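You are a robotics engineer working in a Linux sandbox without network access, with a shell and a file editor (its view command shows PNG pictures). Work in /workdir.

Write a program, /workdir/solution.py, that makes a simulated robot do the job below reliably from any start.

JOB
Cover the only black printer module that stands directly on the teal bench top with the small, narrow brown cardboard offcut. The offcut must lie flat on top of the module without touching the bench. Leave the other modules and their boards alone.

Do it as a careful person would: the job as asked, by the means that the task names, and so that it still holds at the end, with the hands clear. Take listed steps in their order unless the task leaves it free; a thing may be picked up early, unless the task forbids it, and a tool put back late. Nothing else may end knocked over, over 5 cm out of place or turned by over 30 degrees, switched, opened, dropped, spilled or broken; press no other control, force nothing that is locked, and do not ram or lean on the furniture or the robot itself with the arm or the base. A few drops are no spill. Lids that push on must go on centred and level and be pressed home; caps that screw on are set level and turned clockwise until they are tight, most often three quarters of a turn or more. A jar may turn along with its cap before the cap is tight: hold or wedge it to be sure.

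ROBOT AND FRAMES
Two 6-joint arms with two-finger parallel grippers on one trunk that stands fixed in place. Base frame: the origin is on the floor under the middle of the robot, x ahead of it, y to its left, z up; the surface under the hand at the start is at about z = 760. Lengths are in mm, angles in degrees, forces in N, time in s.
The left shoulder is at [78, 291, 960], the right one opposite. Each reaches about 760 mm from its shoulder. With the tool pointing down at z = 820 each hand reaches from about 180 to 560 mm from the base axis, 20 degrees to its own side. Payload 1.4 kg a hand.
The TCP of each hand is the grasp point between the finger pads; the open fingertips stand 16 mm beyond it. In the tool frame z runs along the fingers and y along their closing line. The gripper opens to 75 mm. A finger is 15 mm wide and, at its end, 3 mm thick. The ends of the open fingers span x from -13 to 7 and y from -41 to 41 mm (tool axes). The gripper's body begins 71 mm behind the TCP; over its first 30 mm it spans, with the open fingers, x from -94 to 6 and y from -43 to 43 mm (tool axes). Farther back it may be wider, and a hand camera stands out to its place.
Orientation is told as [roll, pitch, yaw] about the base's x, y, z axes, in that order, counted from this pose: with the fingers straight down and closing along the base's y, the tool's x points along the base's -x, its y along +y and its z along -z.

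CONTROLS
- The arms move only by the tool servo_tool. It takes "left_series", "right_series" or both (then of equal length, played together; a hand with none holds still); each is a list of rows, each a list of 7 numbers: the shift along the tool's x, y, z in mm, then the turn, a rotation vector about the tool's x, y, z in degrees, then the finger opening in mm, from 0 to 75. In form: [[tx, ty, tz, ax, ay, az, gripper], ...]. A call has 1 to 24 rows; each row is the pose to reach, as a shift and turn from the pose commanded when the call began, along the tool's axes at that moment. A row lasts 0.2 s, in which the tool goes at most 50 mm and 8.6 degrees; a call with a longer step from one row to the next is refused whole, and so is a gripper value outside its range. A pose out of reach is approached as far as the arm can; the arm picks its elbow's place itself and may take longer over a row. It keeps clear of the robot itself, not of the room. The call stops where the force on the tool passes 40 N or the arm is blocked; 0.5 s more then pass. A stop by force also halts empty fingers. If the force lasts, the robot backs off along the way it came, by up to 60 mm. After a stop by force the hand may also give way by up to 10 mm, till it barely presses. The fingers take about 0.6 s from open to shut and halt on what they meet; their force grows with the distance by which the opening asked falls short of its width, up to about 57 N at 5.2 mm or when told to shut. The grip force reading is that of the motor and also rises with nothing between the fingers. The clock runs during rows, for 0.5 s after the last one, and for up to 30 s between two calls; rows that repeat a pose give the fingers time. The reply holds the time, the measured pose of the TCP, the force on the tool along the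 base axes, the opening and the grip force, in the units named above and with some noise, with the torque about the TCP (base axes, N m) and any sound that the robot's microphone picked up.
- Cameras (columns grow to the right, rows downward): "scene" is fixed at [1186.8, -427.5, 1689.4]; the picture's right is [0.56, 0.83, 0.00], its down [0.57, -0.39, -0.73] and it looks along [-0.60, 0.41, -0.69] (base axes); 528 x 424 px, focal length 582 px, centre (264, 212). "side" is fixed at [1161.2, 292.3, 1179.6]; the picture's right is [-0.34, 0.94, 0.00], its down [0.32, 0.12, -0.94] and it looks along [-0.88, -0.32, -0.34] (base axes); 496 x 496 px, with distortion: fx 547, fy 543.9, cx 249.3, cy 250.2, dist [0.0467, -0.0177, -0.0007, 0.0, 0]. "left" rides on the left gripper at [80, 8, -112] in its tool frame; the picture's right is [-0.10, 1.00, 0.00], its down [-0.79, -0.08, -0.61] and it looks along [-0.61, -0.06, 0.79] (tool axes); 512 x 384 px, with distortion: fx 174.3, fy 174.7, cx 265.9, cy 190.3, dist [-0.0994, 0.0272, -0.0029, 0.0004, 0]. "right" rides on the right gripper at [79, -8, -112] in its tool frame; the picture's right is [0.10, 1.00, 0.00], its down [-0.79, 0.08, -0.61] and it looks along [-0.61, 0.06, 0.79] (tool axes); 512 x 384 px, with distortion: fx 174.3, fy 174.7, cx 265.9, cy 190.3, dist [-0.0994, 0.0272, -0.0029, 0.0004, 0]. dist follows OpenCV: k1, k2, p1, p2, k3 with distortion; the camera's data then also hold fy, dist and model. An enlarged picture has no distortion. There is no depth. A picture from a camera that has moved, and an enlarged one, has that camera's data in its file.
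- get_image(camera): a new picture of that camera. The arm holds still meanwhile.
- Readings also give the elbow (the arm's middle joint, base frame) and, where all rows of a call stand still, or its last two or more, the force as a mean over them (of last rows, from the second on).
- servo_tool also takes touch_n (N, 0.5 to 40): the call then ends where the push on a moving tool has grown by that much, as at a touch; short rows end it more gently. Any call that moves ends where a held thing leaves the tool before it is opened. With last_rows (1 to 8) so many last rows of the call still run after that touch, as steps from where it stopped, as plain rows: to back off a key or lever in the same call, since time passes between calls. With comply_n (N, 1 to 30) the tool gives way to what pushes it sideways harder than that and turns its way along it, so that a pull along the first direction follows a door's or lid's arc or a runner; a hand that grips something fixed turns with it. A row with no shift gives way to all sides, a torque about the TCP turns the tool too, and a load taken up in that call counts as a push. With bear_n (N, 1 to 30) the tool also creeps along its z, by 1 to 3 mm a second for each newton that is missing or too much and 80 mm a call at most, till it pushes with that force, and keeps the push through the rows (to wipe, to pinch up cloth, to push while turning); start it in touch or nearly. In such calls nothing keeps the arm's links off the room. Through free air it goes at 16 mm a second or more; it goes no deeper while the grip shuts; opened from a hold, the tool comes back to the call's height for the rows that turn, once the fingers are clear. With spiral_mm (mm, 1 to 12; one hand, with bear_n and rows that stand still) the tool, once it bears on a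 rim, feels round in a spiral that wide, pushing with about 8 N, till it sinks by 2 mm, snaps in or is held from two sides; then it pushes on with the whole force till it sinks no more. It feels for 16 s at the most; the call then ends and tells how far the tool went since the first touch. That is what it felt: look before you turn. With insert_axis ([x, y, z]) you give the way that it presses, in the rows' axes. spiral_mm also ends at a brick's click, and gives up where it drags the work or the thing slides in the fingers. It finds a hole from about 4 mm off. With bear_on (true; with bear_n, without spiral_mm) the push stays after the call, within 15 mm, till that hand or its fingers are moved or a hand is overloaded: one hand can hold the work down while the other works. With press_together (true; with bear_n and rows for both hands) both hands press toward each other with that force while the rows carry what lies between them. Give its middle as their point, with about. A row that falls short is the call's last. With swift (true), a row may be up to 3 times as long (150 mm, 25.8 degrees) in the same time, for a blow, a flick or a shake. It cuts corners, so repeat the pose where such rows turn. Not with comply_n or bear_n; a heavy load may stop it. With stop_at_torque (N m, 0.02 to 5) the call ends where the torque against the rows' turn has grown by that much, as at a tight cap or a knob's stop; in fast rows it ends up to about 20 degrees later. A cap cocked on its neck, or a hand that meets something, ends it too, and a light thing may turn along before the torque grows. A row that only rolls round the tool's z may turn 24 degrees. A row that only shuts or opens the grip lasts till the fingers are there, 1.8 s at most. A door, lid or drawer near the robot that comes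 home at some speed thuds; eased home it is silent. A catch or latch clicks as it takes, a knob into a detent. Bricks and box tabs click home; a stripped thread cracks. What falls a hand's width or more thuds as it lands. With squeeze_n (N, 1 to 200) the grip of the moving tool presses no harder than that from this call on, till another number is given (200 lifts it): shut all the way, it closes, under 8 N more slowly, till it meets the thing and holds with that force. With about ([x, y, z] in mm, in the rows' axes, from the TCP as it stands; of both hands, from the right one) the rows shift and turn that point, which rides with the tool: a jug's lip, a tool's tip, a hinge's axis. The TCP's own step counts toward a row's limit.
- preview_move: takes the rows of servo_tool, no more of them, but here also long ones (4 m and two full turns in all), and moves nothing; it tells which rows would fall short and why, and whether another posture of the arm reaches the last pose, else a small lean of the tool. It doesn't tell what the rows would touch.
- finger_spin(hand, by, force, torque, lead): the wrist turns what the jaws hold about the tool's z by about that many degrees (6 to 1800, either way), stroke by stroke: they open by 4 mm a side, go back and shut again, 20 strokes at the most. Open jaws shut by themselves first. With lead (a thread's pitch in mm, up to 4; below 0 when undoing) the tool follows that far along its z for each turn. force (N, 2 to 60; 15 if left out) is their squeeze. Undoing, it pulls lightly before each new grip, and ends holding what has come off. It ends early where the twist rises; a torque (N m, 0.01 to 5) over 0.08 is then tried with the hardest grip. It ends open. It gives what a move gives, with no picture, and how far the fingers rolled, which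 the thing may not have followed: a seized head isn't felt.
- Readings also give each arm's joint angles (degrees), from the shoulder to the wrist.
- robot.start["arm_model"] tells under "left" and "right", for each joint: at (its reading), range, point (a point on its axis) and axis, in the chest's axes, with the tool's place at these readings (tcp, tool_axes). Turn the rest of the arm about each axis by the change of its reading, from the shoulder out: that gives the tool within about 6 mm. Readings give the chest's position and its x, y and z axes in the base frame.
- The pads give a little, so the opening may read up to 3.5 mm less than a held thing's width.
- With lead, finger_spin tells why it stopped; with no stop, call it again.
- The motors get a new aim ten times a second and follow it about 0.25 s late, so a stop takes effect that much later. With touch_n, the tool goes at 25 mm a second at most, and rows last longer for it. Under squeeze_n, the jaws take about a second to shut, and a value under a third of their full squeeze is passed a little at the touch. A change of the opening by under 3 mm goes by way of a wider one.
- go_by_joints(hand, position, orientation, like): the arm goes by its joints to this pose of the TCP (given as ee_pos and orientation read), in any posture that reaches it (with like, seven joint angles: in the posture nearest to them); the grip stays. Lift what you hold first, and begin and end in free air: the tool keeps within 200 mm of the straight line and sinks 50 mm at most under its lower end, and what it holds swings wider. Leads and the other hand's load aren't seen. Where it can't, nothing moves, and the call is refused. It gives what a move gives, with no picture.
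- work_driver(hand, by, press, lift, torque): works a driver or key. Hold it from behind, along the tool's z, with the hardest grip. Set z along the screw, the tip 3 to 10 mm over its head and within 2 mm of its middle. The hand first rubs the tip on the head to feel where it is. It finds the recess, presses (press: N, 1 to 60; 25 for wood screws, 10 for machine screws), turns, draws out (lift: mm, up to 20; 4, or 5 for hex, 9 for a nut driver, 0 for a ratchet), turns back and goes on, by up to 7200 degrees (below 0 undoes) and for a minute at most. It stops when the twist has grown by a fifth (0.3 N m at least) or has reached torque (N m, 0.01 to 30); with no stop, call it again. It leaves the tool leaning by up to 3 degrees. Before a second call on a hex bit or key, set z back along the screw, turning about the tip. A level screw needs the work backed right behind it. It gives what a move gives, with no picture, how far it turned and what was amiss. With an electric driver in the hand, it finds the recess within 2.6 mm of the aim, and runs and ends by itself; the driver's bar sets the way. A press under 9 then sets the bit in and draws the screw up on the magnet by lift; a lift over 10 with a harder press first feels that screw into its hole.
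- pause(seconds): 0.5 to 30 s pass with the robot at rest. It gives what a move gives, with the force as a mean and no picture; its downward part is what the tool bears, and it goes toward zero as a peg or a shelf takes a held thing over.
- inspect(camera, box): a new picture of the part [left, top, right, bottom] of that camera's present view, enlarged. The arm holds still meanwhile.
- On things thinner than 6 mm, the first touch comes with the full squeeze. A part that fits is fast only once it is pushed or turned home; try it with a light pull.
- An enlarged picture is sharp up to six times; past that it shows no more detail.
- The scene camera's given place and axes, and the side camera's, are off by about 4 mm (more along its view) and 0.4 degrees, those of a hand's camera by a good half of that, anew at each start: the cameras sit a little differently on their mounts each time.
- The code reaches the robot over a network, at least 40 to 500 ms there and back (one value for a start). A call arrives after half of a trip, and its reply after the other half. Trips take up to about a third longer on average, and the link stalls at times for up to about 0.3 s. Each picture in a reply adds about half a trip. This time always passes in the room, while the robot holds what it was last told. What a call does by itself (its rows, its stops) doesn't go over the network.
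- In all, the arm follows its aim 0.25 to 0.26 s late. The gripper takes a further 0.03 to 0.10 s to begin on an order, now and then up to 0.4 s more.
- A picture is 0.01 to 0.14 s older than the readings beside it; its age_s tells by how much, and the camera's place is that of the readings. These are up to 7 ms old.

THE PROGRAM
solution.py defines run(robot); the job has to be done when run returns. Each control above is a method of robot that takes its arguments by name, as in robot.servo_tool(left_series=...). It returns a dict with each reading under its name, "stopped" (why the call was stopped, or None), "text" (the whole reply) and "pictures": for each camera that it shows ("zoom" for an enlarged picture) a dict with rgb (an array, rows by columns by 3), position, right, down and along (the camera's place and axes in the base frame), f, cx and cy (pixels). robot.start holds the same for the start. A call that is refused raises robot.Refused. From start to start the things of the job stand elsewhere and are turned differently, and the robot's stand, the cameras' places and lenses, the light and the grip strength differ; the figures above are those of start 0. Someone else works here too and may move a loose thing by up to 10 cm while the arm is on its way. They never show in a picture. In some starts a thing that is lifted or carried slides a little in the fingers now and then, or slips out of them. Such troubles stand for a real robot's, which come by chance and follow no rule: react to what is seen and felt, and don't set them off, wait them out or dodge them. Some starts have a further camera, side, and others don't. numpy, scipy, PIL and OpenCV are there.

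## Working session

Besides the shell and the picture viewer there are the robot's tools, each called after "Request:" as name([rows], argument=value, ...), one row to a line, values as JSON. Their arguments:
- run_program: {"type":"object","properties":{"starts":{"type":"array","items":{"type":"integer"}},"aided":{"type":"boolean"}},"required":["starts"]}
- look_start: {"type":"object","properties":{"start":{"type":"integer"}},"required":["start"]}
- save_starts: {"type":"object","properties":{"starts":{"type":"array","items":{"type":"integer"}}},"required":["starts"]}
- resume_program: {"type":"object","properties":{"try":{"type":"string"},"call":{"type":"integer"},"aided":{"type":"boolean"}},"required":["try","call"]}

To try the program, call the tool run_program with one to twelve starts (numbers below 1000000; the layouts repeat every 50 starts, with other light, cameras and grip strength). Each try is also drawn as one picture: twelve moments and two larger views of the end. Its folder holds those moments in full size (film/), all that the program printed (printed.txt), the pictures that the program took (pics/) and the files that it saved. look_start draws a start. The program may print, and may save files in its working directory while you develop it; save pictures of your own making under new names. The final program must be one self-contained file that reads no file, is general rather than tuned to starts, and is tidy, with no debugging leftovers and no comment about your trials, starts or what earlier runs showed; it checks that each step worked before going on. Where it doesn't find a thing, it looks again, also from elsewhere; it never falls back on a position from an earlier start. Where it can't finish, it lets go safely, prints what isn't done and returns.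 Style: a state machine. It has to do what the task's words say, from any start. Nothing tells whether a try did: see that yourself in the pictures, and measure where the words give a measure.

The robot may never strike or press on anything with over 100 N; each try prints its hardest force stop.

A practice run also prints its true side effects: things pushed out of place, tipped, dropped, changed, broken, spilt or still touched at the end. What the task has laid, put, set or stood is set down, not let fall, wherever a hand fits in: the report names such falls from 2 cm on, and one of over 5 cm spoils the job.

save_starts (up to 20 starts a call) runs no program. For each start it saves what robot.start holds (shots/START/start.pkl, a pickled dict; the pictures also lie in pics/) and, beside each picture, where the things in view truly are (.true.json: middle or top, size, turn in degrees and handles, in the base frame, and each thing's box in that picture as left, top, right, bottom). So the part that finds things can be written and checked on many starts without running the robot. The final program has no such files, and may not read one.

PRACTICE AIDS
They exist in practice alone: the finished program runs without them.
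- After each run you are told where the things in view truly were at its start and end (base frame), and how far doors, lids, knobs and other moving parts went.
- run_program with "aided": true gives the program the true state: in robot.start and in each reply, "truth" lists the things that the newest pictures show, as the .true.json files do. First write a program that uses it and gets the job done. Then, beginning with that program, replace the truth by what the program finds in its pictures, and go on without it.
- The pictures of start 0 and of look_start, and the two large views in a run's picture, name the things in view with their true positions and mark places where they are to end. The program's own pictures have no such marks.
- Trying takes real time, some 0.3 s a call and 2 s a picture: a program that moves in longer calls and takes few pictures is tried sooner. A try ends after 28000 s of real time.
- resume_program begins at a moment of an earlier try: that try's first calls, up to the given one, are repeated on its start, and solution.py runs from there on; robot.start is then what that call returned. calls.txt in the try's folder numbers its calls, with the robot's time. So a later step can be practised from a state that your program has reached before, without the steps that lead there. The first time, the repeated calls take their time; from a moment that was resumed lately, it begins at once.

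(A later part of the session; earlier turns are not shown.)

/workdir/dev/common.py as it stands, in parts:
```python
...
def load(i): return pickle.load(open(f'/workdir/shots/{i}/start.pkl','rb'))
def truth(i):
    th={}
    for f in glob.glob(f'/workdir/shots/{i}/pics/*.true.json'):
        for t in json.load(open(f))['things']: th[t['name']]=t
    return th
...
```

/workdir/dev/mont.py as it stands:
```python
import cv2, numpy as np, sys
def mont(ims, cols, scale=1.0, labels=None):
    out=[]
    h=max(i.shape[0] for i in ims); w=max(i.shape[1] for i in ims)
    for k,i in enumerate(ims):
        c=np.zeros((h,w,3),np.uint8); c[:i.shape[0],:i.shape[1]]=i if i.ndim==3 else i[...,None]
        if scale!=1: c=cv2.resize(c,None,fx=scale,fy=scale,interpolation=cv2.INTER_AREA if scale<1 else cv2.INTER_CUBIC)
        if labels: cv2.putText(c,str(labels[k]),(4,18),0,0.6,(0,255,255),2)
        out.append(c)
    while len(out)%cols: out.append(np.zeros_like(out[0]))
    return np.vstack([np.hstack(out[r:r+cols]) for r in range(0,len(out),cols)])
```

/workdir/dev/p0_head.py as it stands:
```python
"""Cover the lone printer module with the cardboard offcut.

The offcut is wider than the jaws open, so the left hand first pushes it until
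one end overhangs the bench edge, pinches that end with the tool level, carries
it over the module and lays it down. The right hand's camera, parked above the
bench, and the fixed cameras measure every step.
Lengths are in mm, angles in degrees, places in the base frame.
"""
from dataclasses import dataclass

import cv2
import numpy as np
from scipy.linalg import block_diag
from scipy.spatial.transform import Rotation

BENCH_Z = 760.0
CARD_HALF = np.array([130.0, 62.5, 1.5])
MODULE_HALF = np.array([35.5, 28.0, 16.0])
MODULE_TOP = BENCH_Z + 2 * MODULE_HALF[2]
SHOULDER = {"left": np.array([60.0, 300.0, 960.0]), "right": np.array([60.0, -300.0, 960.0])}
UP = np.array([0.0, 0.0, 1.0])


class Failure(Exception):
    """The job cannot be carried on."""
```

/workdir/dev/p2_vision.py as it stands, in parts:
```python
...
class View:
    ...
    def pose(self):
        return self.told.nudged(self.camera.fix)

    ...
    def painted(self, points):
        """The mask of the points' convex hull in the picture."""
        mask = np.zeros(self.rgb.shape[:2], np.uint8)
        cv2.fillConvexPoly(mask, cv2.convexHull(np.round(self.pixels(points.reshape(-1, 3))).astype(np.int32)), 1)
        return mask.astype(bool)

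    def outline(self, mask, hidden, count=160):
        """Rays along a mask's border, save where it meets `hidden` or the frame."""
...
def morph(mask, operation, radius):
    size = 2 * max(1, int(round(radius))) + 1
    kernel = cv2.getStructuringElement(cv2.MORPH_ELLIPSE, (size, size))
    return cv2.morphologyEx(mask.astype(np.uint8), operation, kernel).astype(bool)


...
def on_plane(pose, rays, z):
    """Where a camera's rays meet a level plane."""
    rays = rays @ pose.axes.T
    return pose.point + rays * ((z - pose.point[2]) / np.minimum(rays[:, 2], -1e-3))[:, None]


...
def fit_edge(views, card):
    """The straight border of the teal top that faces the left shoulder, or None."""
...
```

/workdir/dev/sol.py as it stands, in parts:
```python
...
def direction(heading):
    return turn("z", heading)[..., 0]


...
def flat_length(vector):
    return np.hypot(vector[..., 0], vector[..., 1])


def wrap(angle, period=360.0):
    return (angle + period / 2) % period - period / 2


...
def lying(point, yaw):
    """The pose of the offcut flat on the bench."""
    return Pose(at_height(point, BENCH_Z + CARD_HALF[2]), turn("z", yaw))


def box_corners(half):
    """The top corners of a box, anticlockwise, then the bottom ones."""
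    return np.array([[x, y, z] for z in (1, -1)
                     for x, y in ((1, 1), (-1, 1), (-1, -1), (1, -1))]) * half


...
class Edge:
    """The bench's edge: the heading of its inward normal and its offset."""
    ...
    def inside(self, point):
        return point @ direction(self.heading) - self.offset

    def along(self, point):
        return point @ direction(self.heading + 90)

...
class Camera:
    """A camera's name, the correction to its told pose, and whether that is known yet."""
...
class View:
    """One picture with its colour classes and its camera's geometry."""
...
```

```bash
cd /workdir/dev; cat p2_vision.py
```

```text
# ------------------------------------------------------------------ vision

@dataclass
class Camera:
    """A camera's name, the correction to its told pose, and whether that is known yet."""
    name: str
    fix: np.ndarray
    aligned: bool = False


class View:
    """One picture with its colour classes and its camera's geometry."""

    def __init__(self, camera, picture):
        self.camera = camera
        self.rgb = np.ascontiguousarray(picture["rgb"], np.uint8)
        self.size = np.array(self.rgb.shape[1::-1])
        self.told = Pose(np.array(picture["position"], float), Rotation.from_matrix(
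            np.transpose([picture["right"], picture["down"], picture["along"]])).as_matrix())
        self.focal = np.array([picture["f"], picture.get("fy", picture["f"])], float)
        self.centre = np.array([picture["cx"], picture["cy"]], float) - 0.5
        dist = picture.get("dist")
        self.dist = np.zeros(5) if dist is None else np.array(dist, float)
        smooth = cv2.GaussianBlur(self.rgb.astype(np.float32) / 255, (0, 0), 0.7)
        hue, colour, self.value = np.moveaxis(cv2.cvtColor(smooth, cv2.COLOR_RGB2HSV), -1, 0)
        self.teal = (hue > 170) & (hue < 215) & (colour > 0.24) & (self.value > 0.12)
        self.brown = (hue > 8) & (hue < 44) & (colour > 0.17) & (self.value > 0.14)
        level = np.median(self.value[self.teal]) if self.teal.any() else 0.55
        shadow = self.teal & (colour > 0.5) & (self.value > 0.25 * level)
        self.black = (self.value < 0.42 * level) & ~shadow
        self.dull = (self.value < 0.7 * level) & (colour < 0.3)
        self.pale = (self.value > level) & (colour <= 0.3)

    @property
    def pose(self):
        return self.told.nudged(self.camera.fix)

    def pixels(self, points):
        pose = self.pose
        local = (points - pose.point) @ pose.axes
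        x, y = np.moveaxis(local[..., :2] / np.maximum(local[..., 2:], 1e-3), -1, 0)
        k1, k2, p1, p2, k3 = self.dist
        r2 = np.minimum(x * x + y * y, 4.0)
        gain = 1 + r2 * (k1 + r2 * (k2 + r2 * k3))
        plane = np.stack([x * gain + 2 * p1 * x * y + p2 * (r2 + 2 * x * x),
                          y * gain + 2 * p2 * x * y + p1 * (r2 + 2 * y * y)], -1)
        return np.clip(plane * self.focal + self.centre, -1e4, 1e4)

    def rays(self, pixels):
        """Unit rays through pixels, in the camera's own axes."""
        if not len(pixels):
            return np.zeros((0, 3))
        plane = ((np.asarray(pixels, float) - self.centre) / self.focal).reshape(-1, 1, 2)
        plane = cv2.undistortPointsIter(plane, np.eye(3), self.dist, None, None,
                                        (cv2.TERM_CRITERIA_COUNT, 30, 0))[:, 0]
        rays = np.column_stack([plane, np.ones(len(plane))])
        return rays / np.linalg.norm(rays, axis=1, keepdims=True)

    def sample(self, mask, points):
        """The mask's value at the picture of each point; 0 out of view."""
        pixels = self.pixels(points).astype(np.float32)
        return cv2.remap(mask.astype(np.float32), pixels, None, cv2.INTER_LINEAR)

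    def scale(self, point):
        """Pixels per mm at a point."""
        return self.focal[0] / np.linalg.norm(point - self.pose.point)

    def painted(self, points):
        """The mask of the points' convex hull in the picture."""
        mask = np.zeros(self.rgb.shape[:2], np.uint8)
        cv2.fillConvexPoly(mask, cv2.convexHull(np.round(self.pixels(points.reshape(-1, 3))).astype(np.int32)), 1)
        return mask.astype(bool)

    def outline(self, mask, hidden, count=160):
        """Rays along a mask's border, save where it meets `hidden` or the frame."""
        contours, _ = cv2.findContours(mask.astype(np.uint8), cv2.RETR_EXTERNAL, cv2.CHAIN_APPROX_NONE)
        pixels = np.concatenate([c[:, 0] for c in contours] + [np.zeros((0, 2), int)])
        keep = np.all((pixels > 1) & (pixels < self.size - 2), axis=1) & ~hidden[pixels[:, 1], pixels[:, 0]]
        pixels = pixels[keep]
        return self.rays(pixels[::max(1, len(pixels) // count)])


def morph(mask, operation, radius):
    size = 2 * max(1, int(round(radius))) + 1
    kernel = cv2.getStructuringElement(cv2.MORPH_ELLIPSE, (size, size))
    return cv2.morphologyEx(mask.astype(np.uint8), operation, kernel).astype(bool)


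def blobs_in(mask, region, least):
    """The connected parts of a mask, of at least that area, that lie mostly in a region."""
    count, labels = cv2.connectedComponents(mask.astype(np.uint8))
    area = np.bincount(labels.ravel(), minlength=count)
    common = np.bincount(labels[region], minlength=count)
    keep = (common >= 0.6 * area) & (area >= least)
    keep[0] = False
    return keep[labels]


def on_plane(pose, rays, z):
    """Where a camera's rays meet a level plane."""
    rays = rays @ pose.axes.T
    return pose.point + rays * ((z - pose.point[2]) / np.minimum(rays[:, 2], -1e-3))[:, None]


def level_grid(centre, yaw, half, step, z):
    x, y = np.meshgrid(np.arange(-half, half + 1, step), np.arange(-half, half + 1, step))
    return at_height(np.stack([x, y, 0 * x], -1) @ turn("z", yaw).T + centre, z)


def search_card(views, centre, half, z=BENCH_Z + 3):
    """The level pose at which a brown rectangle of the offcut's size fits best."""
    step = 5
    grid = level_grid(centre, 0, half + 170, step, z)
    brown = np.mean([view.sample(view.brown, grid) for view in views], axis=0)
    teal = np.mean([view.sample(view.teal, grid) for view in views], axis=0)
    offsets = level_grid(np.zeros(3), 0, 185, step, 0)
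    within = np.abs(grid - centre)[..., :2].max(axis=-1) <= half
    best = (0.12, None)
    for yaw in range(0, 180, 5):
        gap = card_gap(Pose(np.zeros(3), turn("z", yaw)), offsets)
        body, rim = np.float32(gap < 0), np.float32((gap > 12) & (gap < 38))
        score = (cv2.filter2D(brown - 0.7 * teal, -1, body / body.sum())
                 - 2.0 * cv2.filter2D(brown, -1, rim / rim.sum())) * within
        index = np.unravel_index(score.argmax(), score.shape)
        if score[index] > best[0]:
            best = (score[index], Pose(grid[index] - CARD_HALF[2] * UP, turn("z", yaw)))
    return best[1]


def card_outline(view, card, slack):
    """Rays along the unhidden border of the brown patch where the offcut should be."""
    scale = view.scale(card.point)
    corners = card.to_base(box_corners(CARD_HALF))
    region = view.painted(corners[:, None] + box_corners(slack * np.array([0.8, 0.8, 0.5])))
    mask = blobs_in(morph(view.brown, cv2.MORPH_OPEN, 1.5 * scale), region, 500 * scale ** 2)
    hidden = (view.dull | view.black) & ~morph(mask, cv2.MORPH_DILATE, 3 * scale)
    hidden = morph(morph(hidden, cv2.MORPH_OPEN, 1.5 * scale), cv2.MORPH_DILATE, 5 * scale + 1)
    return view.outline(morph(mask, cv2.MORPH_DILATE, 1), hidden)


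def outline_errors(camera, rays, card):
    """For each ray: how far it passes outside the offcut, which way, and where."""
    rays = rays @ camera.axes.T
    corners = (card.to_base(box_corners(CARD_HALF)) - camera.point).reshape(2, 4, 3)
    sides = np.roll(corners, -1, axis=1) - corners
    normals = np.cross(corners, sides)
    normals /= np.linalg.norm(normals, axis=-1, keepdims=True)
    sight = card.point - camera.point
    normals *= -np.sign(normals @ sight)[..., None]
    outside = normals @ rays.T
    side = outside.min(axis=0).argmax(axis=0)
    layer = outside[:, side, np.arange(len(rays))].argmin(axis=0)
    normal, corner = normals[layer, side], corners[layer, side]
    across = np.cross(normal, sides[layer, side])
    depth = np.sum(corner * across, axis=1) / np.sum(rays * across, axis=1)
    distance = np.linalg.norm(sight)
    reach = rays * np.clip(depth, max(distance - 150, 20), distance + 150)[:, None]
    return np.sum(normal * reach, axis=1), normal, camera.point + reach


def sighting_errors(camera, ray, point):
    """The same for a ray that should pass through a point."""
    ray = camera.axes @ ray
    side = np.cross(ray, UP) / flat_length(ray)
    normals = np.array([side, np.cross(ray, side)])
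    return normals @ (camera.point - point), normals, np.array([point, point])


def leverage(normals, places, pivot):
    """How errors along normals change as a body shifts and turns about its pivot."""
    return np.hstack([normals, np.radians(np.cross(places - pivot, normals))])


def module_candidates(views, centre, half):
    """Places of black lumps of the module's size with teal bench all round, best first."""
    step = 4
    grid = level_grid(centre, 0, half + 100, step, BENCH_Z + MODULE_HALF[2])
    radius = flat_length(level_grid(np.zeros(3), 0, 100, step, 0))
    core, rim = np.float32(radius < 30), np.float32((radius > 62) & (radius < 92))
    within = np.abs(grid - centre)[..., :2].max(axis=-1) <= half
    found = []
    for view in views:
        black = view.sample(view.black, grid)
        score = (cv2.filter2D(black, -1, core / core.sum()) - 2.5 * cv2.filter2D(black, -1, rim / rim.sum()))
        bench = cv2.filter2D(view.sample(view.teal, grid), -1, rim / rim.sum())
        score = score * np.minimum(bench / 0.7, 1) * (bench > 0.3) * within
        for _ in range(3):
            index = np.unravel_index(score.argmax(), score.shape)
            if score[index] > 0.2:
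                found.append((score[index], grid[index]))
            score = score * (flat_length(grid - grid[index]) > 70)
    return [point for _, point in sorted(found, key=lambda item: -item[0])]


def module_sighting(view, guess):
    """The ray to the middle of a whole, free-standing module near a guess, or None."""
    scale = view.scale(guess)
    lumps = morph(morph(view.black, cv2.MORPH_CLOSE, 3 * scale), cv2.MORPH_OPEN, 6 * scale)
    solid = np.zeros(lumps.shape, np.uint8)
    contours, _ = cv2.findContours(morph(view.black, cv2.MORPH_CLOSE, 4 * scale).astype(np.uint8),
                                   cv2.RETR_EXTERNAL, cv2.CHAIN_APPROX_SIMPLE)
    cv2.drawContours(solid, contours, -1, 1, cv2.FILLED)
    solid = morph(solid & (~view.teal | view.black) | lumps, cv2.MORPH_CLOSE, 1.5 * scale)
    contours, _ = cv2.findContours(morph(solid, cv2.MORPH_OPEN, 6.5 * scale).astype(np.uint8),
                                   cv2.RETR_EXTERNAL, cv2.CHAIN_APPROX_SIMPLE)
    expected = view.painted(guess + box_corners(MODULE_HALF)).sum()
    for contour in contours:
        hull = cv2.convexHull(contour)
        moments = cv2.moments(hull)
        framed = np.all((hull[:, 0] > 2) & (hull[:, 0] < view.size - 3))
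        if not framed or not 0.55 < moments["m00"] / max(expected, 1) < 1.35:
            continue
        middle = np.array([moments["m10"], moments["m01"]]) / moments["m00"]
        body = cv2.fillConvexPoly(np.zeros(lumps.shape, np.uint8), hull, 1).astype(bool)
        rim = morph(body, cv2.MORPH_DILATE, 16 * scale) & ~morph(body, cv2.MORPH_DILATE, 6 * scale)
        free = view.brown[rim].mean() < 0.1 and (view.teal | view.pale)[rim].mean() > 0.7
        close = np.linalg.norm(middle - view.pixels(guess)) < 45 * scale
        if free and close and view.black[body].mean() > 0.45:
            return view.rays([middle])[0]
    return None


def fit_edge(views, card):
    """The straight border of the teal top that faces the left shoulder, or None."""
    points = []
    for view in views:
        scale = view.scale(card.point)
        top = morph(morph(view.teal, cv2.MORPH_OPEN, 2 * scale), cv2.MORPH_CLOSE, 8 * scale)
        rays = view.outline(top, morph(view.brown, cv2.MORPH_DILATE, 6 * scale), 500)
        points.append(on_plane(view.pose, rays, BENCH_Z))
    points = np.concatenate(points)
    points = points[flat_length(points - card.point) < 600]
    best = (40, None)
    for heading in np.arange(-180, 180, 1.0):
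        offsets = np.sort(points @ direction(heading))
        support = np.searchsorted(offsets, offsets + 7) - np.arange(len(offsets))
        score = (support - 2 * np.arange(len(offsets))) * (offsets > SHOULDER["left"] @ direction(heading))
        if len(score) and score.max() > best[0]:
            best = (score.max(), Edge(heading, offsets[score.argmax()] + 3.5))
    edge = best[1]
    if edge is None:
        return None
    for width in (6, 4, 3):
        near = points[np.abs(edge.inside(points)) < width]
        if len(near) < 30 or np.ptp(edge.along(near)) < 150:
            return None
        heading = edge.heading - np.degrees(np.arctan(np.polyfit(edge.along(near), edge.inside(near), 1)[0]))
        edge = Edge(heading, np.mean(near @ direction(heading)))
    return edge


class Clutter:
    """Distance from each place on the bench to the nearest thing other than the offcut."""
    STEP, HALF, CENTRE = 5, 600, np.array([600.0, 0.0, 0.0])

    def __init__(self, view, card, edge):
        grid = level_grid(self.CENTRE, 0, self.HALF, self.STEP, BENCH_Z + 5)
        taken = view.sample(view.black | view.brown, grid) > 0.5
        taken &= (card_gap(card, grid) > 25) & (edge.inside(grid) > 25)
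        self.distance = self.STEP * cv2.distanceTransform(np.uint8(~taken), cv2.DIST_L2, 3)

    def gap(self, points):
        index = np.round((points - self.CENTRE + self.HALF)[..., :2] / self.STEP).astype(int)
        index = np.clip(index, 0, len(self.distance) - 1)
        return self.distance[index[..., 1], index[..., 0]]


class Eyes:
    """All cameras. Every measurement also refines where each camera truly is."""
    MOUNT_DOUBT = np.array([4.0, 4.0, 4.0, 0.4, 0.4, 0.4])
    HAND_DOUBT = np.array([8.0, 8.0, 8.0, 3.5, 3.5, 3.5])
    DRIFT = np.array([0.2, 0.2, 0.2, 0.02, 0.02, 0.02])

    def __init__(self, robot):
        self.robot = robot
        names = [name for name in ("scene", "side", "right", "left") if name in robot.start["pictures"]]
        self.cameras = {name: Camera(name, np.zeros(6), name not in SHOULDER) for name in names}
        self.slots = {name: slice(6 * k, 6 * k + 6) for k, name in enumerate(names)}
        self.doubt = np.diag(np.concatenate(
            [self.HAND_DOUBT if name in SHOULDER else self.MOUNT_DOUBT for name in names]) ** 2)
        self.fixed = [name for name in names if name not in SHOULDER]
        self.wide = {}

    def hand_moved(self, hand):
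        """A hand's camera lies differently in each posture: forget what was known of it."""
        slot = self.slots[hand]
        self.doubt[slot, :] = self.doubt[:, slot] = 0
        self.doubt[slot, slot] = np.diag(self.HAND_DOUBT ** 2)
        self.cameras[hand] = Camera(hand, np.zeros(6))
        self.wide.pop(hand, None)

    def glance(self, name):
        """A new picture of a camera's whole view."""
        self.wide[name] = View(self.cameras[name], self.robot.get_image(camera=name)["pictures"][name])
        return self.wide[name]

    def zoom(self, name, points, margin):
        """An enlarged picture round some points, or None where they are out of view."""
        wide = self.wide.get(name) or self.glance(name)
        points = np.atleast_2d(points)
        pixels = wide.pixels((points[:, None] + box_corners(margin * np.array([1, 1, 0.3]))).reshape(-1, 3))
        low = np.clip(pixels.min(axis=0), 0, wide.size).astype(int)
        high = np.clip(pixels.max(axis=0), 0, wide.size).astype(int)
        if np.any(high - low < 20):
            return None
        if np.max((high - low) / wide.size) > 0.75:
            return self.glance(name)
        reply = self.robot.inspect(camera=name, box=low.tolist() + high.tolist())
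        return View(self.cameras[name], reply["pictures"]["zoom"])

    def outlines(self, names, guess, slack):
        """The offcut's outline in every one of these cameras that shows enough of it."""
        found = []
        for name in names:
            unsure = 0 if self.cameras[name].aligned else 0.12 * np.linalg.norm(
                guess.point - (self.wide.get(name) or self.glance(name)).pose.point)
            view = self.zoom(name, guess.to_base(box_corners(CARD_HALF)), slack + unsure)
            rays = [] if view is None else card_outline(view, guess, slack + unsure)
            if len(rays) >= 30:
                found.append((view, rays))
        return found

    def sightings(self, names, guess):
        """Rays to the module from every one of these cameras that shows it whole."""
        views = [self.zoom(name, guess, 90) for name in names if self.cameras[name].aligned]
        rays = [(view, module_sighting(view, guess)) for view in views if view is not None]
        return [(view, ray) for view, ray in rays if ray is not None]

    def card(self, names, guess, spread):
        """The offcut's pose near a guess, or None."""
        return self.fit_card(self.outlines(names, guess, 15 + 1.5 * spread[:3].max()), guess, spread)

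    def fit_card(self, outlines, guess, spread):
        """The pose that explains the outlines; cameras that disagree are left out."""
        while outlines:
            def terms(change, poses):
                card = guess.nudged(change)
                for (view, rays), pose in zip(outlines, poses):
                    errors, normals, places = outline_errors(pose, rays, card)
                    yield errors, normals, places, -leverage(normals, places, card.point)

            views = [view for view, _ in outlines]
            state, doubt, errors = self.solve(views, terms, spread, np.geomspace(50, 1.5, 24))
            merit = [np.mean(np.abs(error) < 2.5) - 2 * np.mean(error > 5) for error in errors]
            if min(merit) < 0.5:
                outlines = [item for k, item in enumerate(outlines) if k != np.argmin(merit)]
                continue
            sigma = np.sqrt(np.diag(doubt)[:6])
            if sigma[:3].max() > 7 or sigma[3:].max() > 1.5:
                return None
            self.commit(views, state, doubt)
            return guess.nudged(state[:6])
        return None

    def module(self, names, guess):
        """The middle of the module near a guess, or None."""
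        sightings = self.sightings(names, guess)
        if not any(view.camera.name != "side" for view, _ in sightings):
            return None

        def terms(change, poses):
            for (view, ray), pose in zip(sightings, poses):
                errors, normals, places = sighting_errors(pose, ray, guess + change[:3])
                yield errors, normals, places, -leverage(normals, places, places)

        views = [view for view, _ in sightings]
        state, doubt, errors = self.solve(views, terms, np.array([50, 50, 0.1, 1, 1, 1]), np.geomspace(50, 4, 8))
        if np.median([np.linalg.norm(error) for error in errors]) > 8:
            return None
        self.commit(views, state, doubt)
        return guess + state[:3]

    def solve(self, views, terms, spread, widths):
        """Robust Gauss-Newton over a thing's change of pose and all cameras' corrections."""
        start = np.concatenate([np.zeros(6)] + [camera.fix for camera in self.cameras.values()])
        drift = np.diag(np.tile(self.DRIFT, len(self.cameras)) ** 2)
        prior = block_diag(np.diag(spread ** -2.0), np.linalg.inv(self.doubt + drift))
        state = start.copy()
        for width in widths:
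            normal, pull, errors = prior.copy(), prior @ (start - state), []
            poses = [view.told.nudged(state[6:][self.slots[view.camera.name]]) for view in views]
            for view, pose, (error, ways, places, slope) in zip(views, poses, terms(state[:6], poses)):
                rows = np.zeros((len(error), len(state)))
                rows[:, :6] = slope
                rows[:, 6:][:, self.slots[view.camera.name]] = leverage(ways, places, pose.point)
                weight = 1 / (max(3.0, 0.5 * width) * (1 + (error / width / 1.5) ** 2)) ** 2
                normal += rows.T * weight @ rows
                pull -= rows.T @ (weight * error)
                errors.append(error)
            state += np.linalg.solve(normal, pull)
        return state, np.linalg.inv(normal), errors

    def commit(self, views, state, doubt):
        self.doubt = doubt[6:, 6:]
        for name, camera in self.cameras.items():
            camera.fix = state[6:][self.slots[name]]
        for view in views:
            view.camera.aligned = True
```

```bash
cd /workdir/dev; cat base.py; cat t2.py; cat pv.py; cat common.py
```

```text
import numpy as np, cv2, pickle
from scipy.spatial.transform import Rotation as Rot
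np.set_printoptions(precision=1,suppress=True,linewidth=200)
R_DOWN=np.diag([-1.,1.,-1.])
R_ZERO=np.array([[0,0,1.],[0,1,0],[-1,0,0]])
def rot(ax,deg): return Rot.from_euler(ax,deg,degrees=True).as_matrix()
def rotvec(R): return Rot.from_matrix(R).as_rotvec(degrees=True)
def from_rpy(o): return Rot.from_euler('xyz',o,degrees=True).as_matrix()@R_DOWN
def to_rpy(R): return Rot.from_matrix(R@R_DOWN.T).as_euler('xyz',degrees=True)
def tool(heading,pitch,roll): return rot('z',heading)@rot('y',pitch)@rot('x',roll)@R_ZERO
LF=np.hypot(245,60); AF=np.degrees(np.arctan2(60,245))
LO=np.array([-148,-88,2,-88,2,-118]); HI=np.array([173,118,175,88,178,118])
def ik(hand,P,R):
    s=1 if hand=='left' else -1
    W=np.asarray(P,float)-44*R[:,0]-166.3*R[:,2]-[60,300*s,960]
    a=np.degrees(np.arctan2(W[1],W[0]))
    M=rot('z',-a)@R@R_ZERO.T
    al,psi,rho=Rot.from_matrix(M).as_euler('YZX',degrees=True)
    r=np.hypot(W[0],W[1])-20-74*np.cos(np.radians(al)); z=W[2]+74*np.sin(np.radians(al))
    d=np.hypot(r,z); c=(d*d-264**2-LF**2)/(2*264*LF)
    if abs(c)>1: return None
    b=np.arccos(c)
    q2=np.degrees(np.arctan2(r,z)-np.arctan2(LF*np.sin(b),264+LF*np.cos(b)))
    q3=np.degrees(b)+AF
    return np.array([-s*a,q2,q3,al-q2-q3+90,90+s*psi,-s*rho])
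def fk(hand,q):
    s=1 if hand=='left' else -1
    A=rot('z',-s*q[0]); B=A@rot('y',q[1]); C=B@rot('y',q[2]-90); D=C@rot('y',q[3])
    R=D@rot('z',s*(q[4]-90))@rot('x',-s*q[5])@R_ZERO
    return np.array([60,300*s,960])+A@[20,0,0]+B@[0,0,264]+C@[245,0,60]+D@[74,0,0]+44*R[:,0]+166.3*R[:,2],R
class Arm:
    def __init__(s,robot,hand):
        s.robot=robot; s.hand=hand; s.take(robot.start); s.grip=75.; s.cP=s.P.copy(); s.cR=s.R.copy()
    def take(s,r):
        h=s.hand; s.r=r
        s.P=np.array(r[h+'_ee_pos']); s.R=from_rpy(r[h+'_orientation']); s.F=np.array(r[h+'_ft_force'])
        s.q=np.delete(np.array(r[h+'_joint angles']),2); s.opening=r[h+'_opening']
    def show(s,tag=''):
        print(tag,s.hand[0],'t',s.r['clock'],'P',s.P,'lag',s.P-s.cP,rotvec(s.R@s.cR.T),'F',s.F,'q',s.q,'op',s.opening,s.r[s.hand+'_grasp_force'],(s.r['stopped'] or '')[:90],[l for l in s.r['text'].split('\n') if 'reach' in l or 'sound' in l])
    def to(s,P=None,R=None,grip=None,step=25,turn=6,hold=0,**kw):
        if grip is not None: s.grip=grip
        P=s.cP if P is None else np.asarray(P,float); R=s.cR if R is None else R
        t=s.cR.T@(P-s.cP); w=rotvec(s.cR.T@R)
        n=int(min(24-hold,max(1,np.ceil(np.linalg.norm(t)/step),np.ceil(np.linalg.norm(w)/turn))))
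        rows=[[*(t*k/n),*(w*k/n),s.grip] for k in list(range(1,n+1))+[n]*hold]
        r=s.robot.servo_tool(**{s.hand+'_series':[[float(x) for x in row] for row in rows]},**kw); s.take(r)
        s.cP,s.cR=(s.P.copy(),s.R.copy()) if r['stopped'] else (P,R)
        return r
    def shift(s,dP,dR=np.eye(3),**kw):
        return s.to(s.cP+dP,dR@s.cR,**kw)
    def joints(s,P,R):
        q=ik(s.hand,P,R)
        r=s.robot.go_by_joints(hand=s.hand,position=[float(x) for x in P],orientation=[float(x) for x in to_rpy(R)],like=[float(x) for x in np.insert(q,2,0)]); s.take(r)
        s.cP,s.cR=np.asarray(P,float),R
        return r
def card(robot,tag,cam='scene'):
    r=robot.get_image(camera=cam); c=thing(r,'cardboard offcut'); print('   CARD',tag,c['centre'],c['yaw'],c['tilt'],c['foot_top_z']); return np.array(c['centre']),c['yaw']
def project(p,P):
    d=np.asarray(P,float)-np.asarray(p['position'])
    z=d@np.asarray(p['along']); zz=np.maximum(z,1e-3)
    x=d@np.asarray(p['right'])/zz; y=d@np.asarray(p['down'])/zz
    if p.get('dist') is not None:
        k1,k2,p1,p2,k3=p['dist']; r2=x*x+y*y
        s=1+k1*r2+k2*r2**2+k3*r2**3
        x,y=x*s+2*p1*x*y+p2*(r2+2*x*x), y*s+p1*(r2+2*y*y)+2*p2*x*y
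    return np.stack([p['cx']+p['f']*x,p['cy']+p.get('fy',p['f'])*y],-1)
def zoom(robot,cam,P,rad,pic=None):
    p=pic or robot.start['pictures'][cam]
    u,v=project(p,P); r=p['f']*rad/np.linalg.norm(np.asarray(P)-p['position'])
    h,w=p['rgb'].shape[:2]
    z=robot.inspect(camera=cam,box=[int(max(0,u-r)),int(max(0,v-r)),int(min(w,u+r)),int(min(h,v+r))])
    return z
def thing(r,name):
    t=r['truth']
    for x in (t if isinstance(t,list) else t['things']):
        if x['name']==name: return x
from sol import *
import common, glob, pickle, time
np.set_printoptions(precision=1,suppress=True,linewidth=200)
class Fake:
    def __init__(s,D): s.D=D; s.start=D['start']; s.key='_card'
    def get_image(s,camera): return s.D[camera]
    def inspect(s,camera,box): return s.D[camera+s.key] if s.key else {'pictures':{'zoom':s.D[camera]['pictures'][camera]}}
for f in sorted(glob.glob('../runs/010*/data.pkl')):
    D=pickle.load(open(f,'rb')); T={t['name']:t for t in D['start']['truth']}
    c=T['cardboard offcut']; true=lying(c['centre'],c['yaw']); m=T['printer module']
    r=Fake(D); E=Eyes(r); names=['scene','side','right']; t0=time.time()
    g=search_card([E.glance('scene')],np.array([550.,0,760]),450); t1=time.time()
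    card=E.card(names,g,np.array([15,15,.1,.02,.02,5])); t2=time.time()
    cands=module_candidates([E.wide['right'],E.wide['scene']],np.array([600.,-100,776]),400); r.key='_module'; t3=time.time()
    per=[(v.camera.name,((on_plane(v.pose,ray[None],776)[0]-m['centre'])@turn('z',m['yaw']))[:2]) for v,ray in E.sightings(names,cands[0])]
    mod=E.module(names,cands[0]); t4=time.time()
    e=fit_edge([E.wide['right']],card); e2=fit_edge([E.wide['scene']],card); t5=time.time()
    print(f.split('/')[2][4:],'card',(card.point-true.point),wrap(card.yaw-true.yaw,180).round(1),'cands',[(x-m['centre'])[:2].round().tolist() for x in cands],'\n    mod',None if mod is None else ((mod-(card.point-true.point)-m['centre'])@turn('z',m['yaw']))[:2],per,'\n    edge',[None if x is None else (round(float(x.heading),1),round(float(x.offset),1),round(float(x.inside(card.point)),1)) for x in (e,e2)],np.diff([t0,t1,t2,t3,t4,t5]).round(2).tolist())
import sys
from common import *
run=sys.argv[1]; pat=sys.argv[2] if len(sys.argv)>2 else '*zoom*'; cols=int(sys.argv[3]) if len(sys.argv)>3 else 4; sc=float(sys.argv[4]) if len(sys.argv)>4 else 0.8
d=sorted(glob.glob('/workdir/runs/*'))[-1] if run=='last' else glob.glob(f'/workdir/runs/{run}*')[0]
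fs=[]
for p in pat.split(','): fs+=glob.glob(f'{d}/pics/{p}.png')
fs=sorted(set(fs))
cv2.imwrite('/workdir/dev/m.png',mont([cv2.imread(f) for f in fs],cols,sc,[os.path.basename(f)[:-4] for f in fs]))
import pickle, json, glob, numpy as np, cv2, os
from mont import mont
def load(i): return pickle.load(open(f'/workdir/shots/{i}/start.pkl','rb'))
def truth(i):
    th={}
    for f in glob.glob(f'/workdir/shots/{i}/pics/*.true.json'):
        for t in json.load(open(f))['things']: th[t['name']]=t
    return th
def project(p,P):
    d=np.asarray(P,float)-np.asarray(p['position'])
    z=d@np.asarray(p['along']); zz=np.maximum(z,1e-3)
    x=d@np.asarray(p['right'])/zz; y=d@np.asarray(p['down'])/zz
    ok=z>1
    if p.get('dist') is not None:
        k1,k2,p1,p2,k3=p['dist']; r2=x*x+y*y
        ok=ok&(r2<5)
        s=1+k1*r2+k2*r2**2+k3*r2**3
        x,y=x*s+2*p1*x*y+p2*(r2+2*x*x), y*s+p1*(r2+2*y*y)+2*p2*x*y
    u=p['cx']+p['f']*x; v=p['cy']+p.get('fy',p['f'])*y
    return np.stack([np.where(ok,u,-1e4),np.where(ok,v,-1e4)],-1)
def topview(p,z=760,res=2.0,X=(-100,1100),Y=(-700,800)):
    xs=np.arange(X[1],X[0],-res); ys=np.arange(Y[1],Y[0],-res)
    G=np.stack(np.broadcast_arrays(xs[:,None],ys[None,:],z),-1)
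    uv=project(p,G).astype(np.float32)
    return cv2.remap(p['rgb'][...,::-1].copy(),uv[...,0]-0.5,uv[...,1]-0.5,cv2.INTER_LINEAR)
```

View /workdir/start0/pics/000_scene.png

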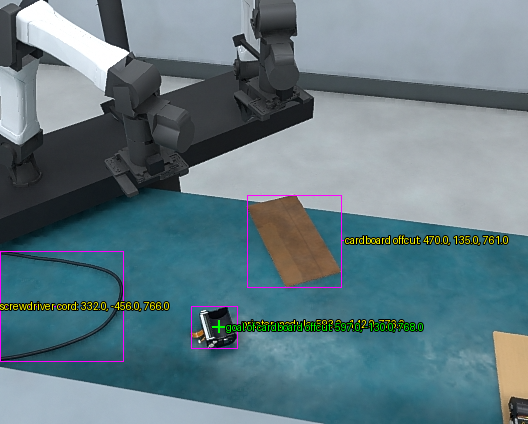

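```bash
cd /workdir/dev; cat > t3.py <<'E'
from sol import *
import common, glob, pickle
from mont import mont
ims=[]
for f in sorted(glob.glob('../runs/010*/data.pkl')):
    D=pickle.load(open(f,'rb'))
    for n in ('right','scene'):
        v=View(Camera(n,np.zeros(6)),D[n]['pictures'][n])
        im=v.rgb[...,::-1].copy()
        cs,_=cv2.findContours(v.teal.astype(np.uint8),cv2.RETR_LIST,cv2.CHAIN_APPROX_NONE)
        cv2.drawContours(im,cs,-1,(0,0,255),1)
        ims.append(cv2.resize(im,(512,400)))
cv2.imwrite('m.png',mont(ims,4,0.95,None) if False else np.vstack([np.hstack(ims[i:i+4]) for i in range(0,16,4)]))
E
python3 t3.py
```

```text
(no output)
```

View /workdir/dev/m.png

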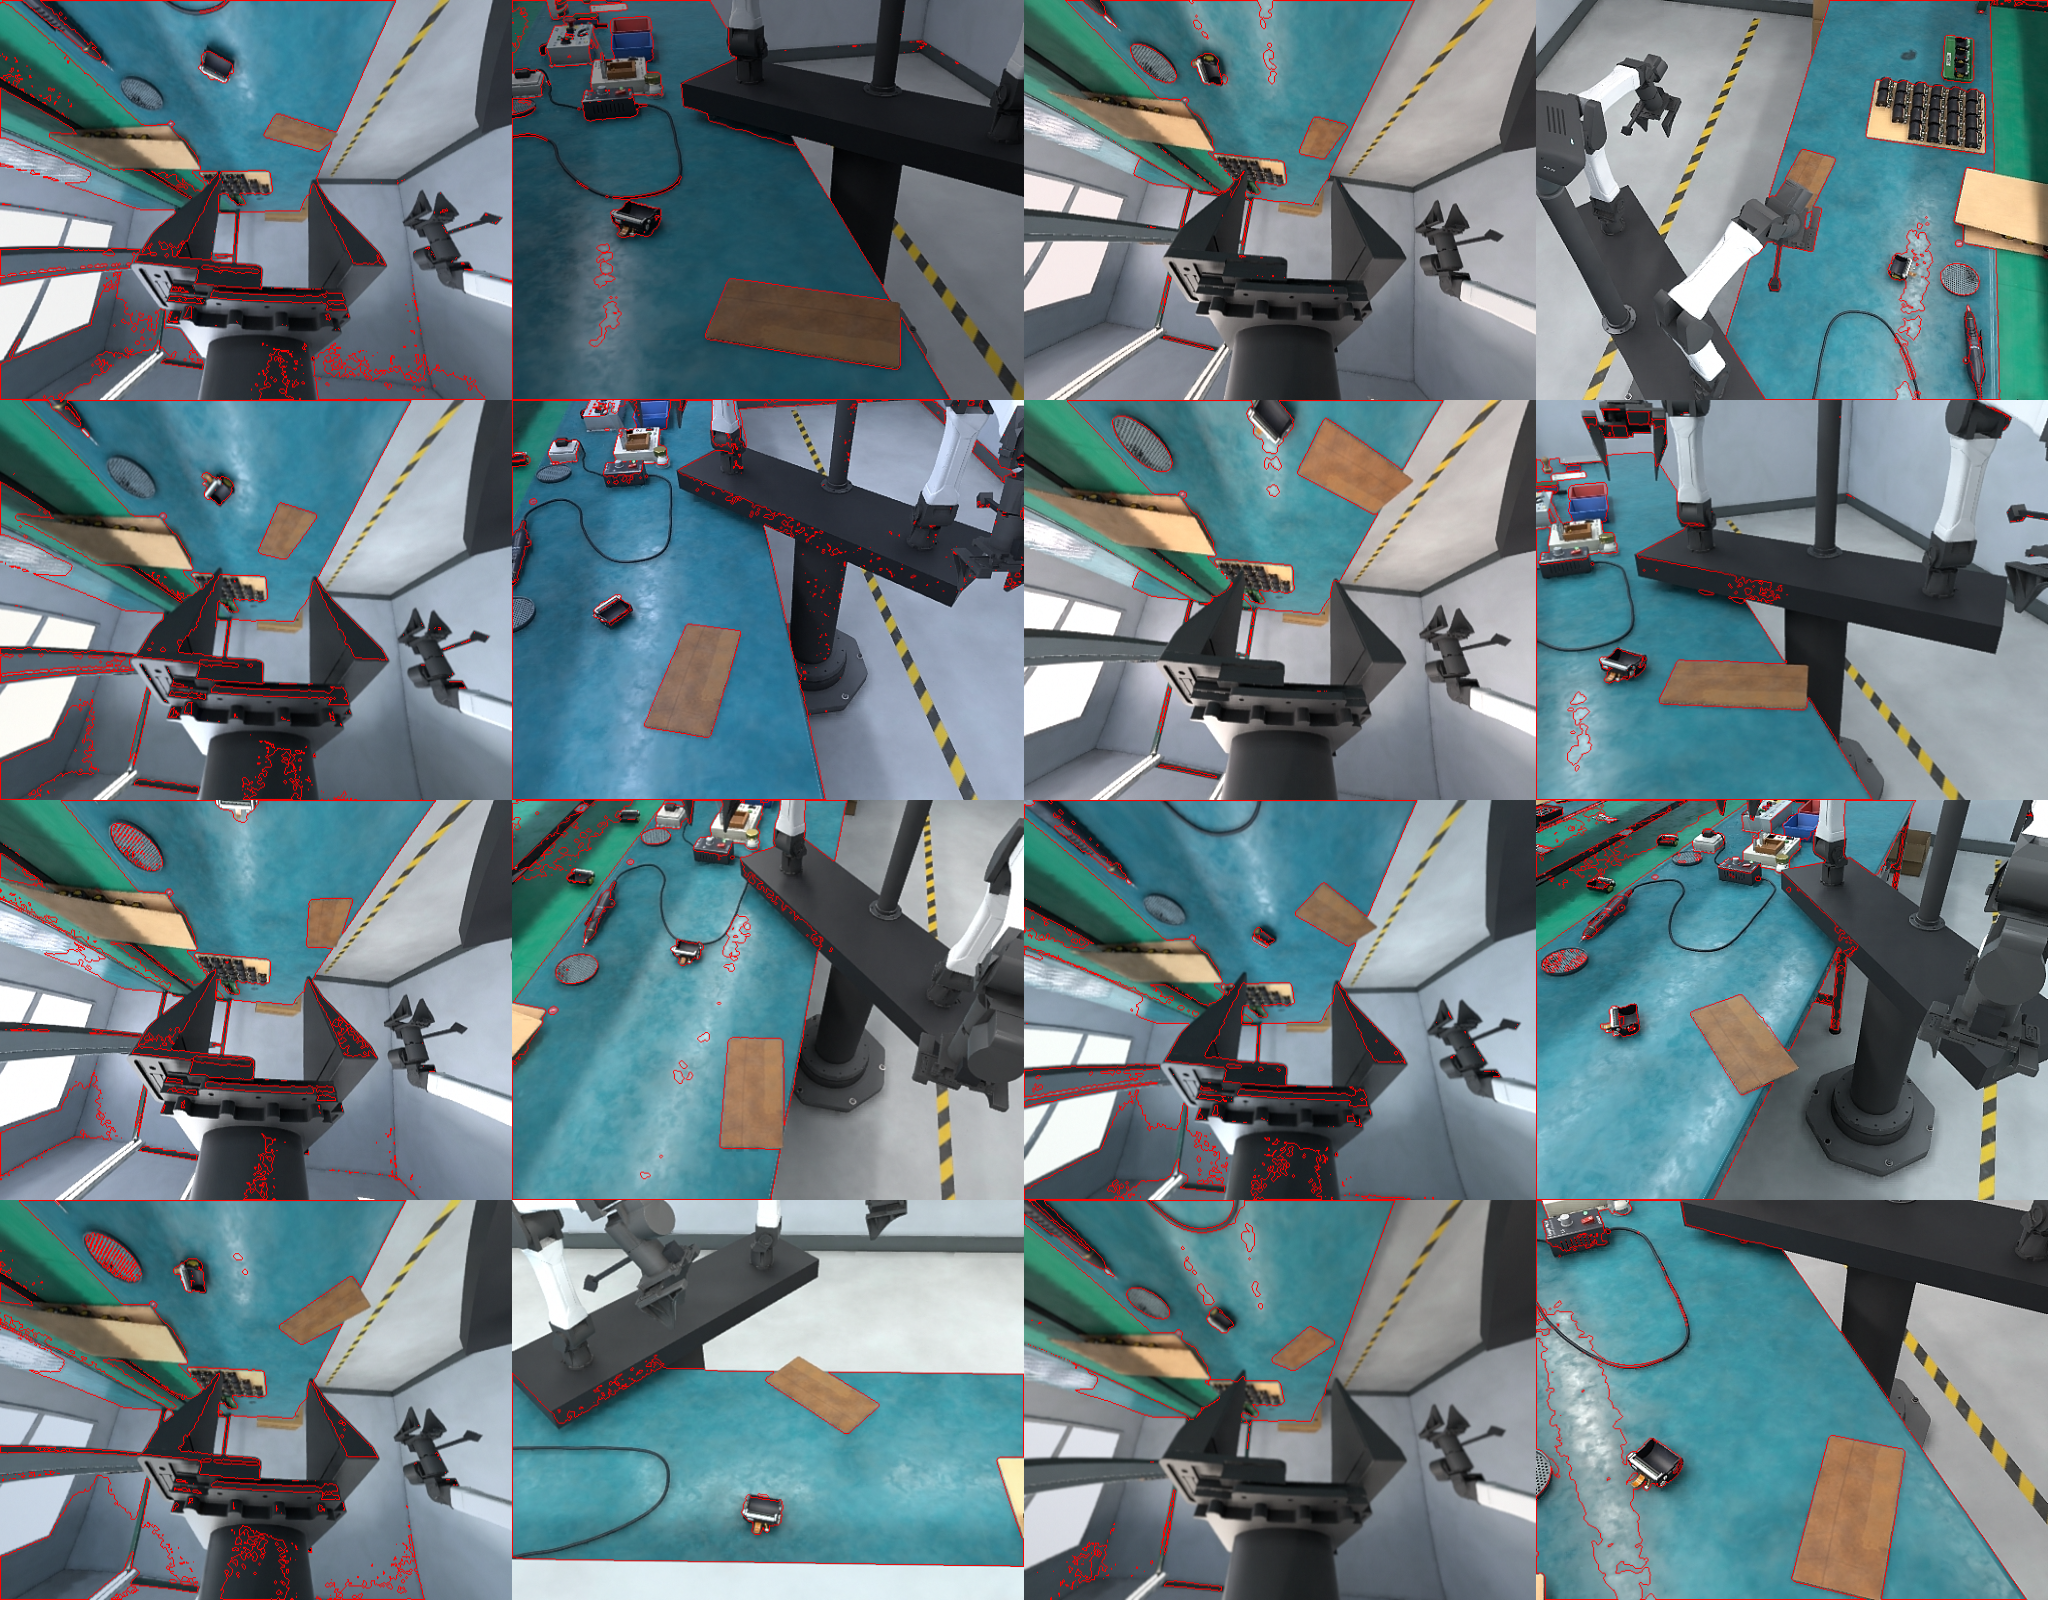

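```bash
cd /workdir/dev; python3 - <<'E'
import re
s=open('p2_vision.py').read()
a=s.index('def fit_edge'); b=s.index('class Clutter')
s=s[:a]+'''def fit_edge(view, near):
    """The straight border of the teal top that faces the left shoulder, or None."""
    scale = view.scale(near)
    count, labels = cv2.connectedComponents(morph(view.teal, cv2.MORPH_OPEN, 3 * scale).astype(np.uint8))
    around = view.painted(near + box_corners(np.array([170, 170, 0])))
    top = labels == 1 + np.argmax(np.bincount(labels[around], minlength=count + 1)[1:])
    rays = view.outline(top, morph(view.brown | view.black, cv2.MORPH_DILATE, 6 * scale + 1), 800)
    points = on_plane(view.pose, rays, BENCH_Z)
    points = points[flat_length(points - near) < 550]
    best, edge = 20, None
    for heading in np.arange(-180, 180, 1.0):
        offsets = np.sort(points @ direction(heading))
        beyond = np.arange(len(offsets))
        score = np.searchsorted(offsets, offsets + 7) - 1.5 * beyond
        score *= (offsets > SHOULDER["left"] @ direction(heading)) & (offsets < view.pose.point @ direction(heading))
        if len(score) and score.max() > best:
            best, edge = score.max(), Edge(heading, offsets[score.argmax()] + 3.5)
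    if edge is None:
        return None
    for width in (6, 4, 3):
        line = points[np.abs(edge.inside(points)) < width]
        if len(line) < 20 or np.ptp(edge.along(line)) < 150:
            return None
        heading = edge.heading - np.degrees(np.arctan(np.polyfit(edge.along(line), edge.inside(line), 1)[0]))
        edge = Edge(heading, np.mean(line @ direction(heading)) - 0.5 / scale)
    return edge


'''+s[b:]
open('p2_vision.py','w').write(s)
E
sed -i "s/fit_edge(\[E.wide\['right'\]\],card)/fit_edge(E.wide['right'],card.point)/; s/fit_edge(\[E.wide\['scene'\]\],card)/fit_edge(E.wide['scene'],card.point)/" t2.py
cat p0_head.py p1_geom.py p2_vision.py > sol.py; python3 t2.py | grep edge
python3 - <<'E'
import sys; sys.path.insert(0,'/workdir/dev')
from sol import *
import common,pickle
out={}
for i in range(30):
    T=common.truth(i); S=common.load(i); c=T['cardboard offcut']; m=T['printer module']
    mod=np.array(m['centre'])+11*direction(m['yaw']-90); mod[2]=776
    card=lying(c['centre'],c['yaw'])
    es=[fit_edge(View(Camera(n,np.zeros(6)),S['pictures'][n]),card.point) for n in ('scene','side')]
    print(i,round(float(flat_length(mod-SHOULDER['left']))),round(float(flat_length(mod-card.point))),[None if e is None else (round(float(e.heading),1),round(float(e.inside(card.point))),round(float(e.along(card.point)))) for e in es],round(wrap(c['yaw']+45,180)))
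    e=[e for e in es if e is not None]
    out[i]=(card.point,c['yaw'],mod,float(card.point@direction(-45)-e[0].inside(card.point)) if e else None)
pickle.dump(out,open('/workdir/dev/layouts.pkl','wb'))
E
```

```text
    edge [(-44.0, 185.1, 138.5), (-44.8, 180.2, 135.1)] [1.32, 1.23, 0.21, 0.37, 0.05]
    edge [(-48.2, 196.1, 101.1), (-45.0, 226.5, 107.4)] [1.0, 0.15, 0.18, 0.23, 0.07]
    edge [(-44.9, 174.8, 204.3), (-45.1, 171.0, 206.3)] [0.84, 0.09, 0.18, 0.41, 0.06]
    edge [(-45.1, 182.1, 105.7), (-44.7, 182.2, 107.6)] [0.87, 0.1, 0.19, 0.29, 0.07]
    edge [(-44.9, 137.5, 79.9), (-44.8, 136.7, 81.3)] [1.41, 0.12, 0.18, 0.51, 0.07]
    edge [(-45.0, 187.5, 92.6), None] [0.88, 0.1, 0.21, 0.33, 0.05]
    edge [(-44.8, 179.2, 80.2), (-44.9, 181.4, 76.7)] [0.88, 0.13, 0.18, 0.22, 0.06]
    edge [(-45.2, 228.2, 162.2), (-45.4, 230.2, 159.1)] [0.96, 0.11, 0.16, 0.25, 0.06]
0 688 295 [(-44.8, 88, 427), (-45.0, 104, 428)] 30
1 714 375 [(-44.8, 136, 559), (-44.7, 140, 559)] -25
2 658 228 [(-44.6, 105, 288), None] -25
3 669 234 [(-45.5, 96, 465), None] -16
4 756 348 [(-45.1, 54, 312), (-45.0, 56, 312)] 76
5 788 382 [(-45.0, 86, 411), (-44.7, 86, 410)] 48
6 620 204 [(-45.6, 102, 325), None] 56
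7 828 320 [(-45.5, 158, 596), (-44.8, 166, 591)] 53
8 629 274 [(-45.6, 55, 347), None] -87
9 677 198 [(-44.8, 126, 386), None] -83
10 708 313 [(-44.5, 111, 408), (-44.9, 112, 410)] 25
11 681 305 [(-44.7, 86, 426), (-44.5, 91, 425)] 15
12 856 461 [(-44.8, 113, 640), (-44.6, 109, 638)] 80
13 667 327 [(-44.5, 108, 533), None] -42
14 627 257 [(-44.8, 53, 341), None] 73
15 780 341 [(-44.9, 98, 401), (19.5, 293, -119)] 31
16 812 379 [(-45.4, 111, 528), None] 46
17 744 296 [(-44.7, 133, 433), None] -73
18 741 267 [(-45.4, 214, 510), (-43.8, 199, 499)] 72
19 674 436 [(-44.6, 90, 607), (-44.9, 80, 608)] -2
20 671 367 [(-45.0, 69, 500), (-44.8, 63, 499)] -72
21 644 245 [(-44.5, 75, 438), (-45.3, 89, 441)] 0
22 757 240 [(-45.0, 131, 379), (-45.3, 147, 381)] -69
23 674 264 [(-45.1, 123, 392), (-44.9, 120, 391)] 82
24 664 462 [(-44.8, 73, 528), (-45.6, 80, 531)] -79
25 746 351 [(-44.8, 81, 361), (-44.7, 84, 360)] 20
26 765 382 [(-45.1, 80, 505), (-45.2, 69, 506)] 21
27 689 279 [(-45.1, 97, 472), (-45.0, 99, 472)] -45
28 728 257 [None, (-44.4, 82, 421)] -39
29 619 220 [(-44.8, 62, 394), (-45.1, 73, 395)] -67
```

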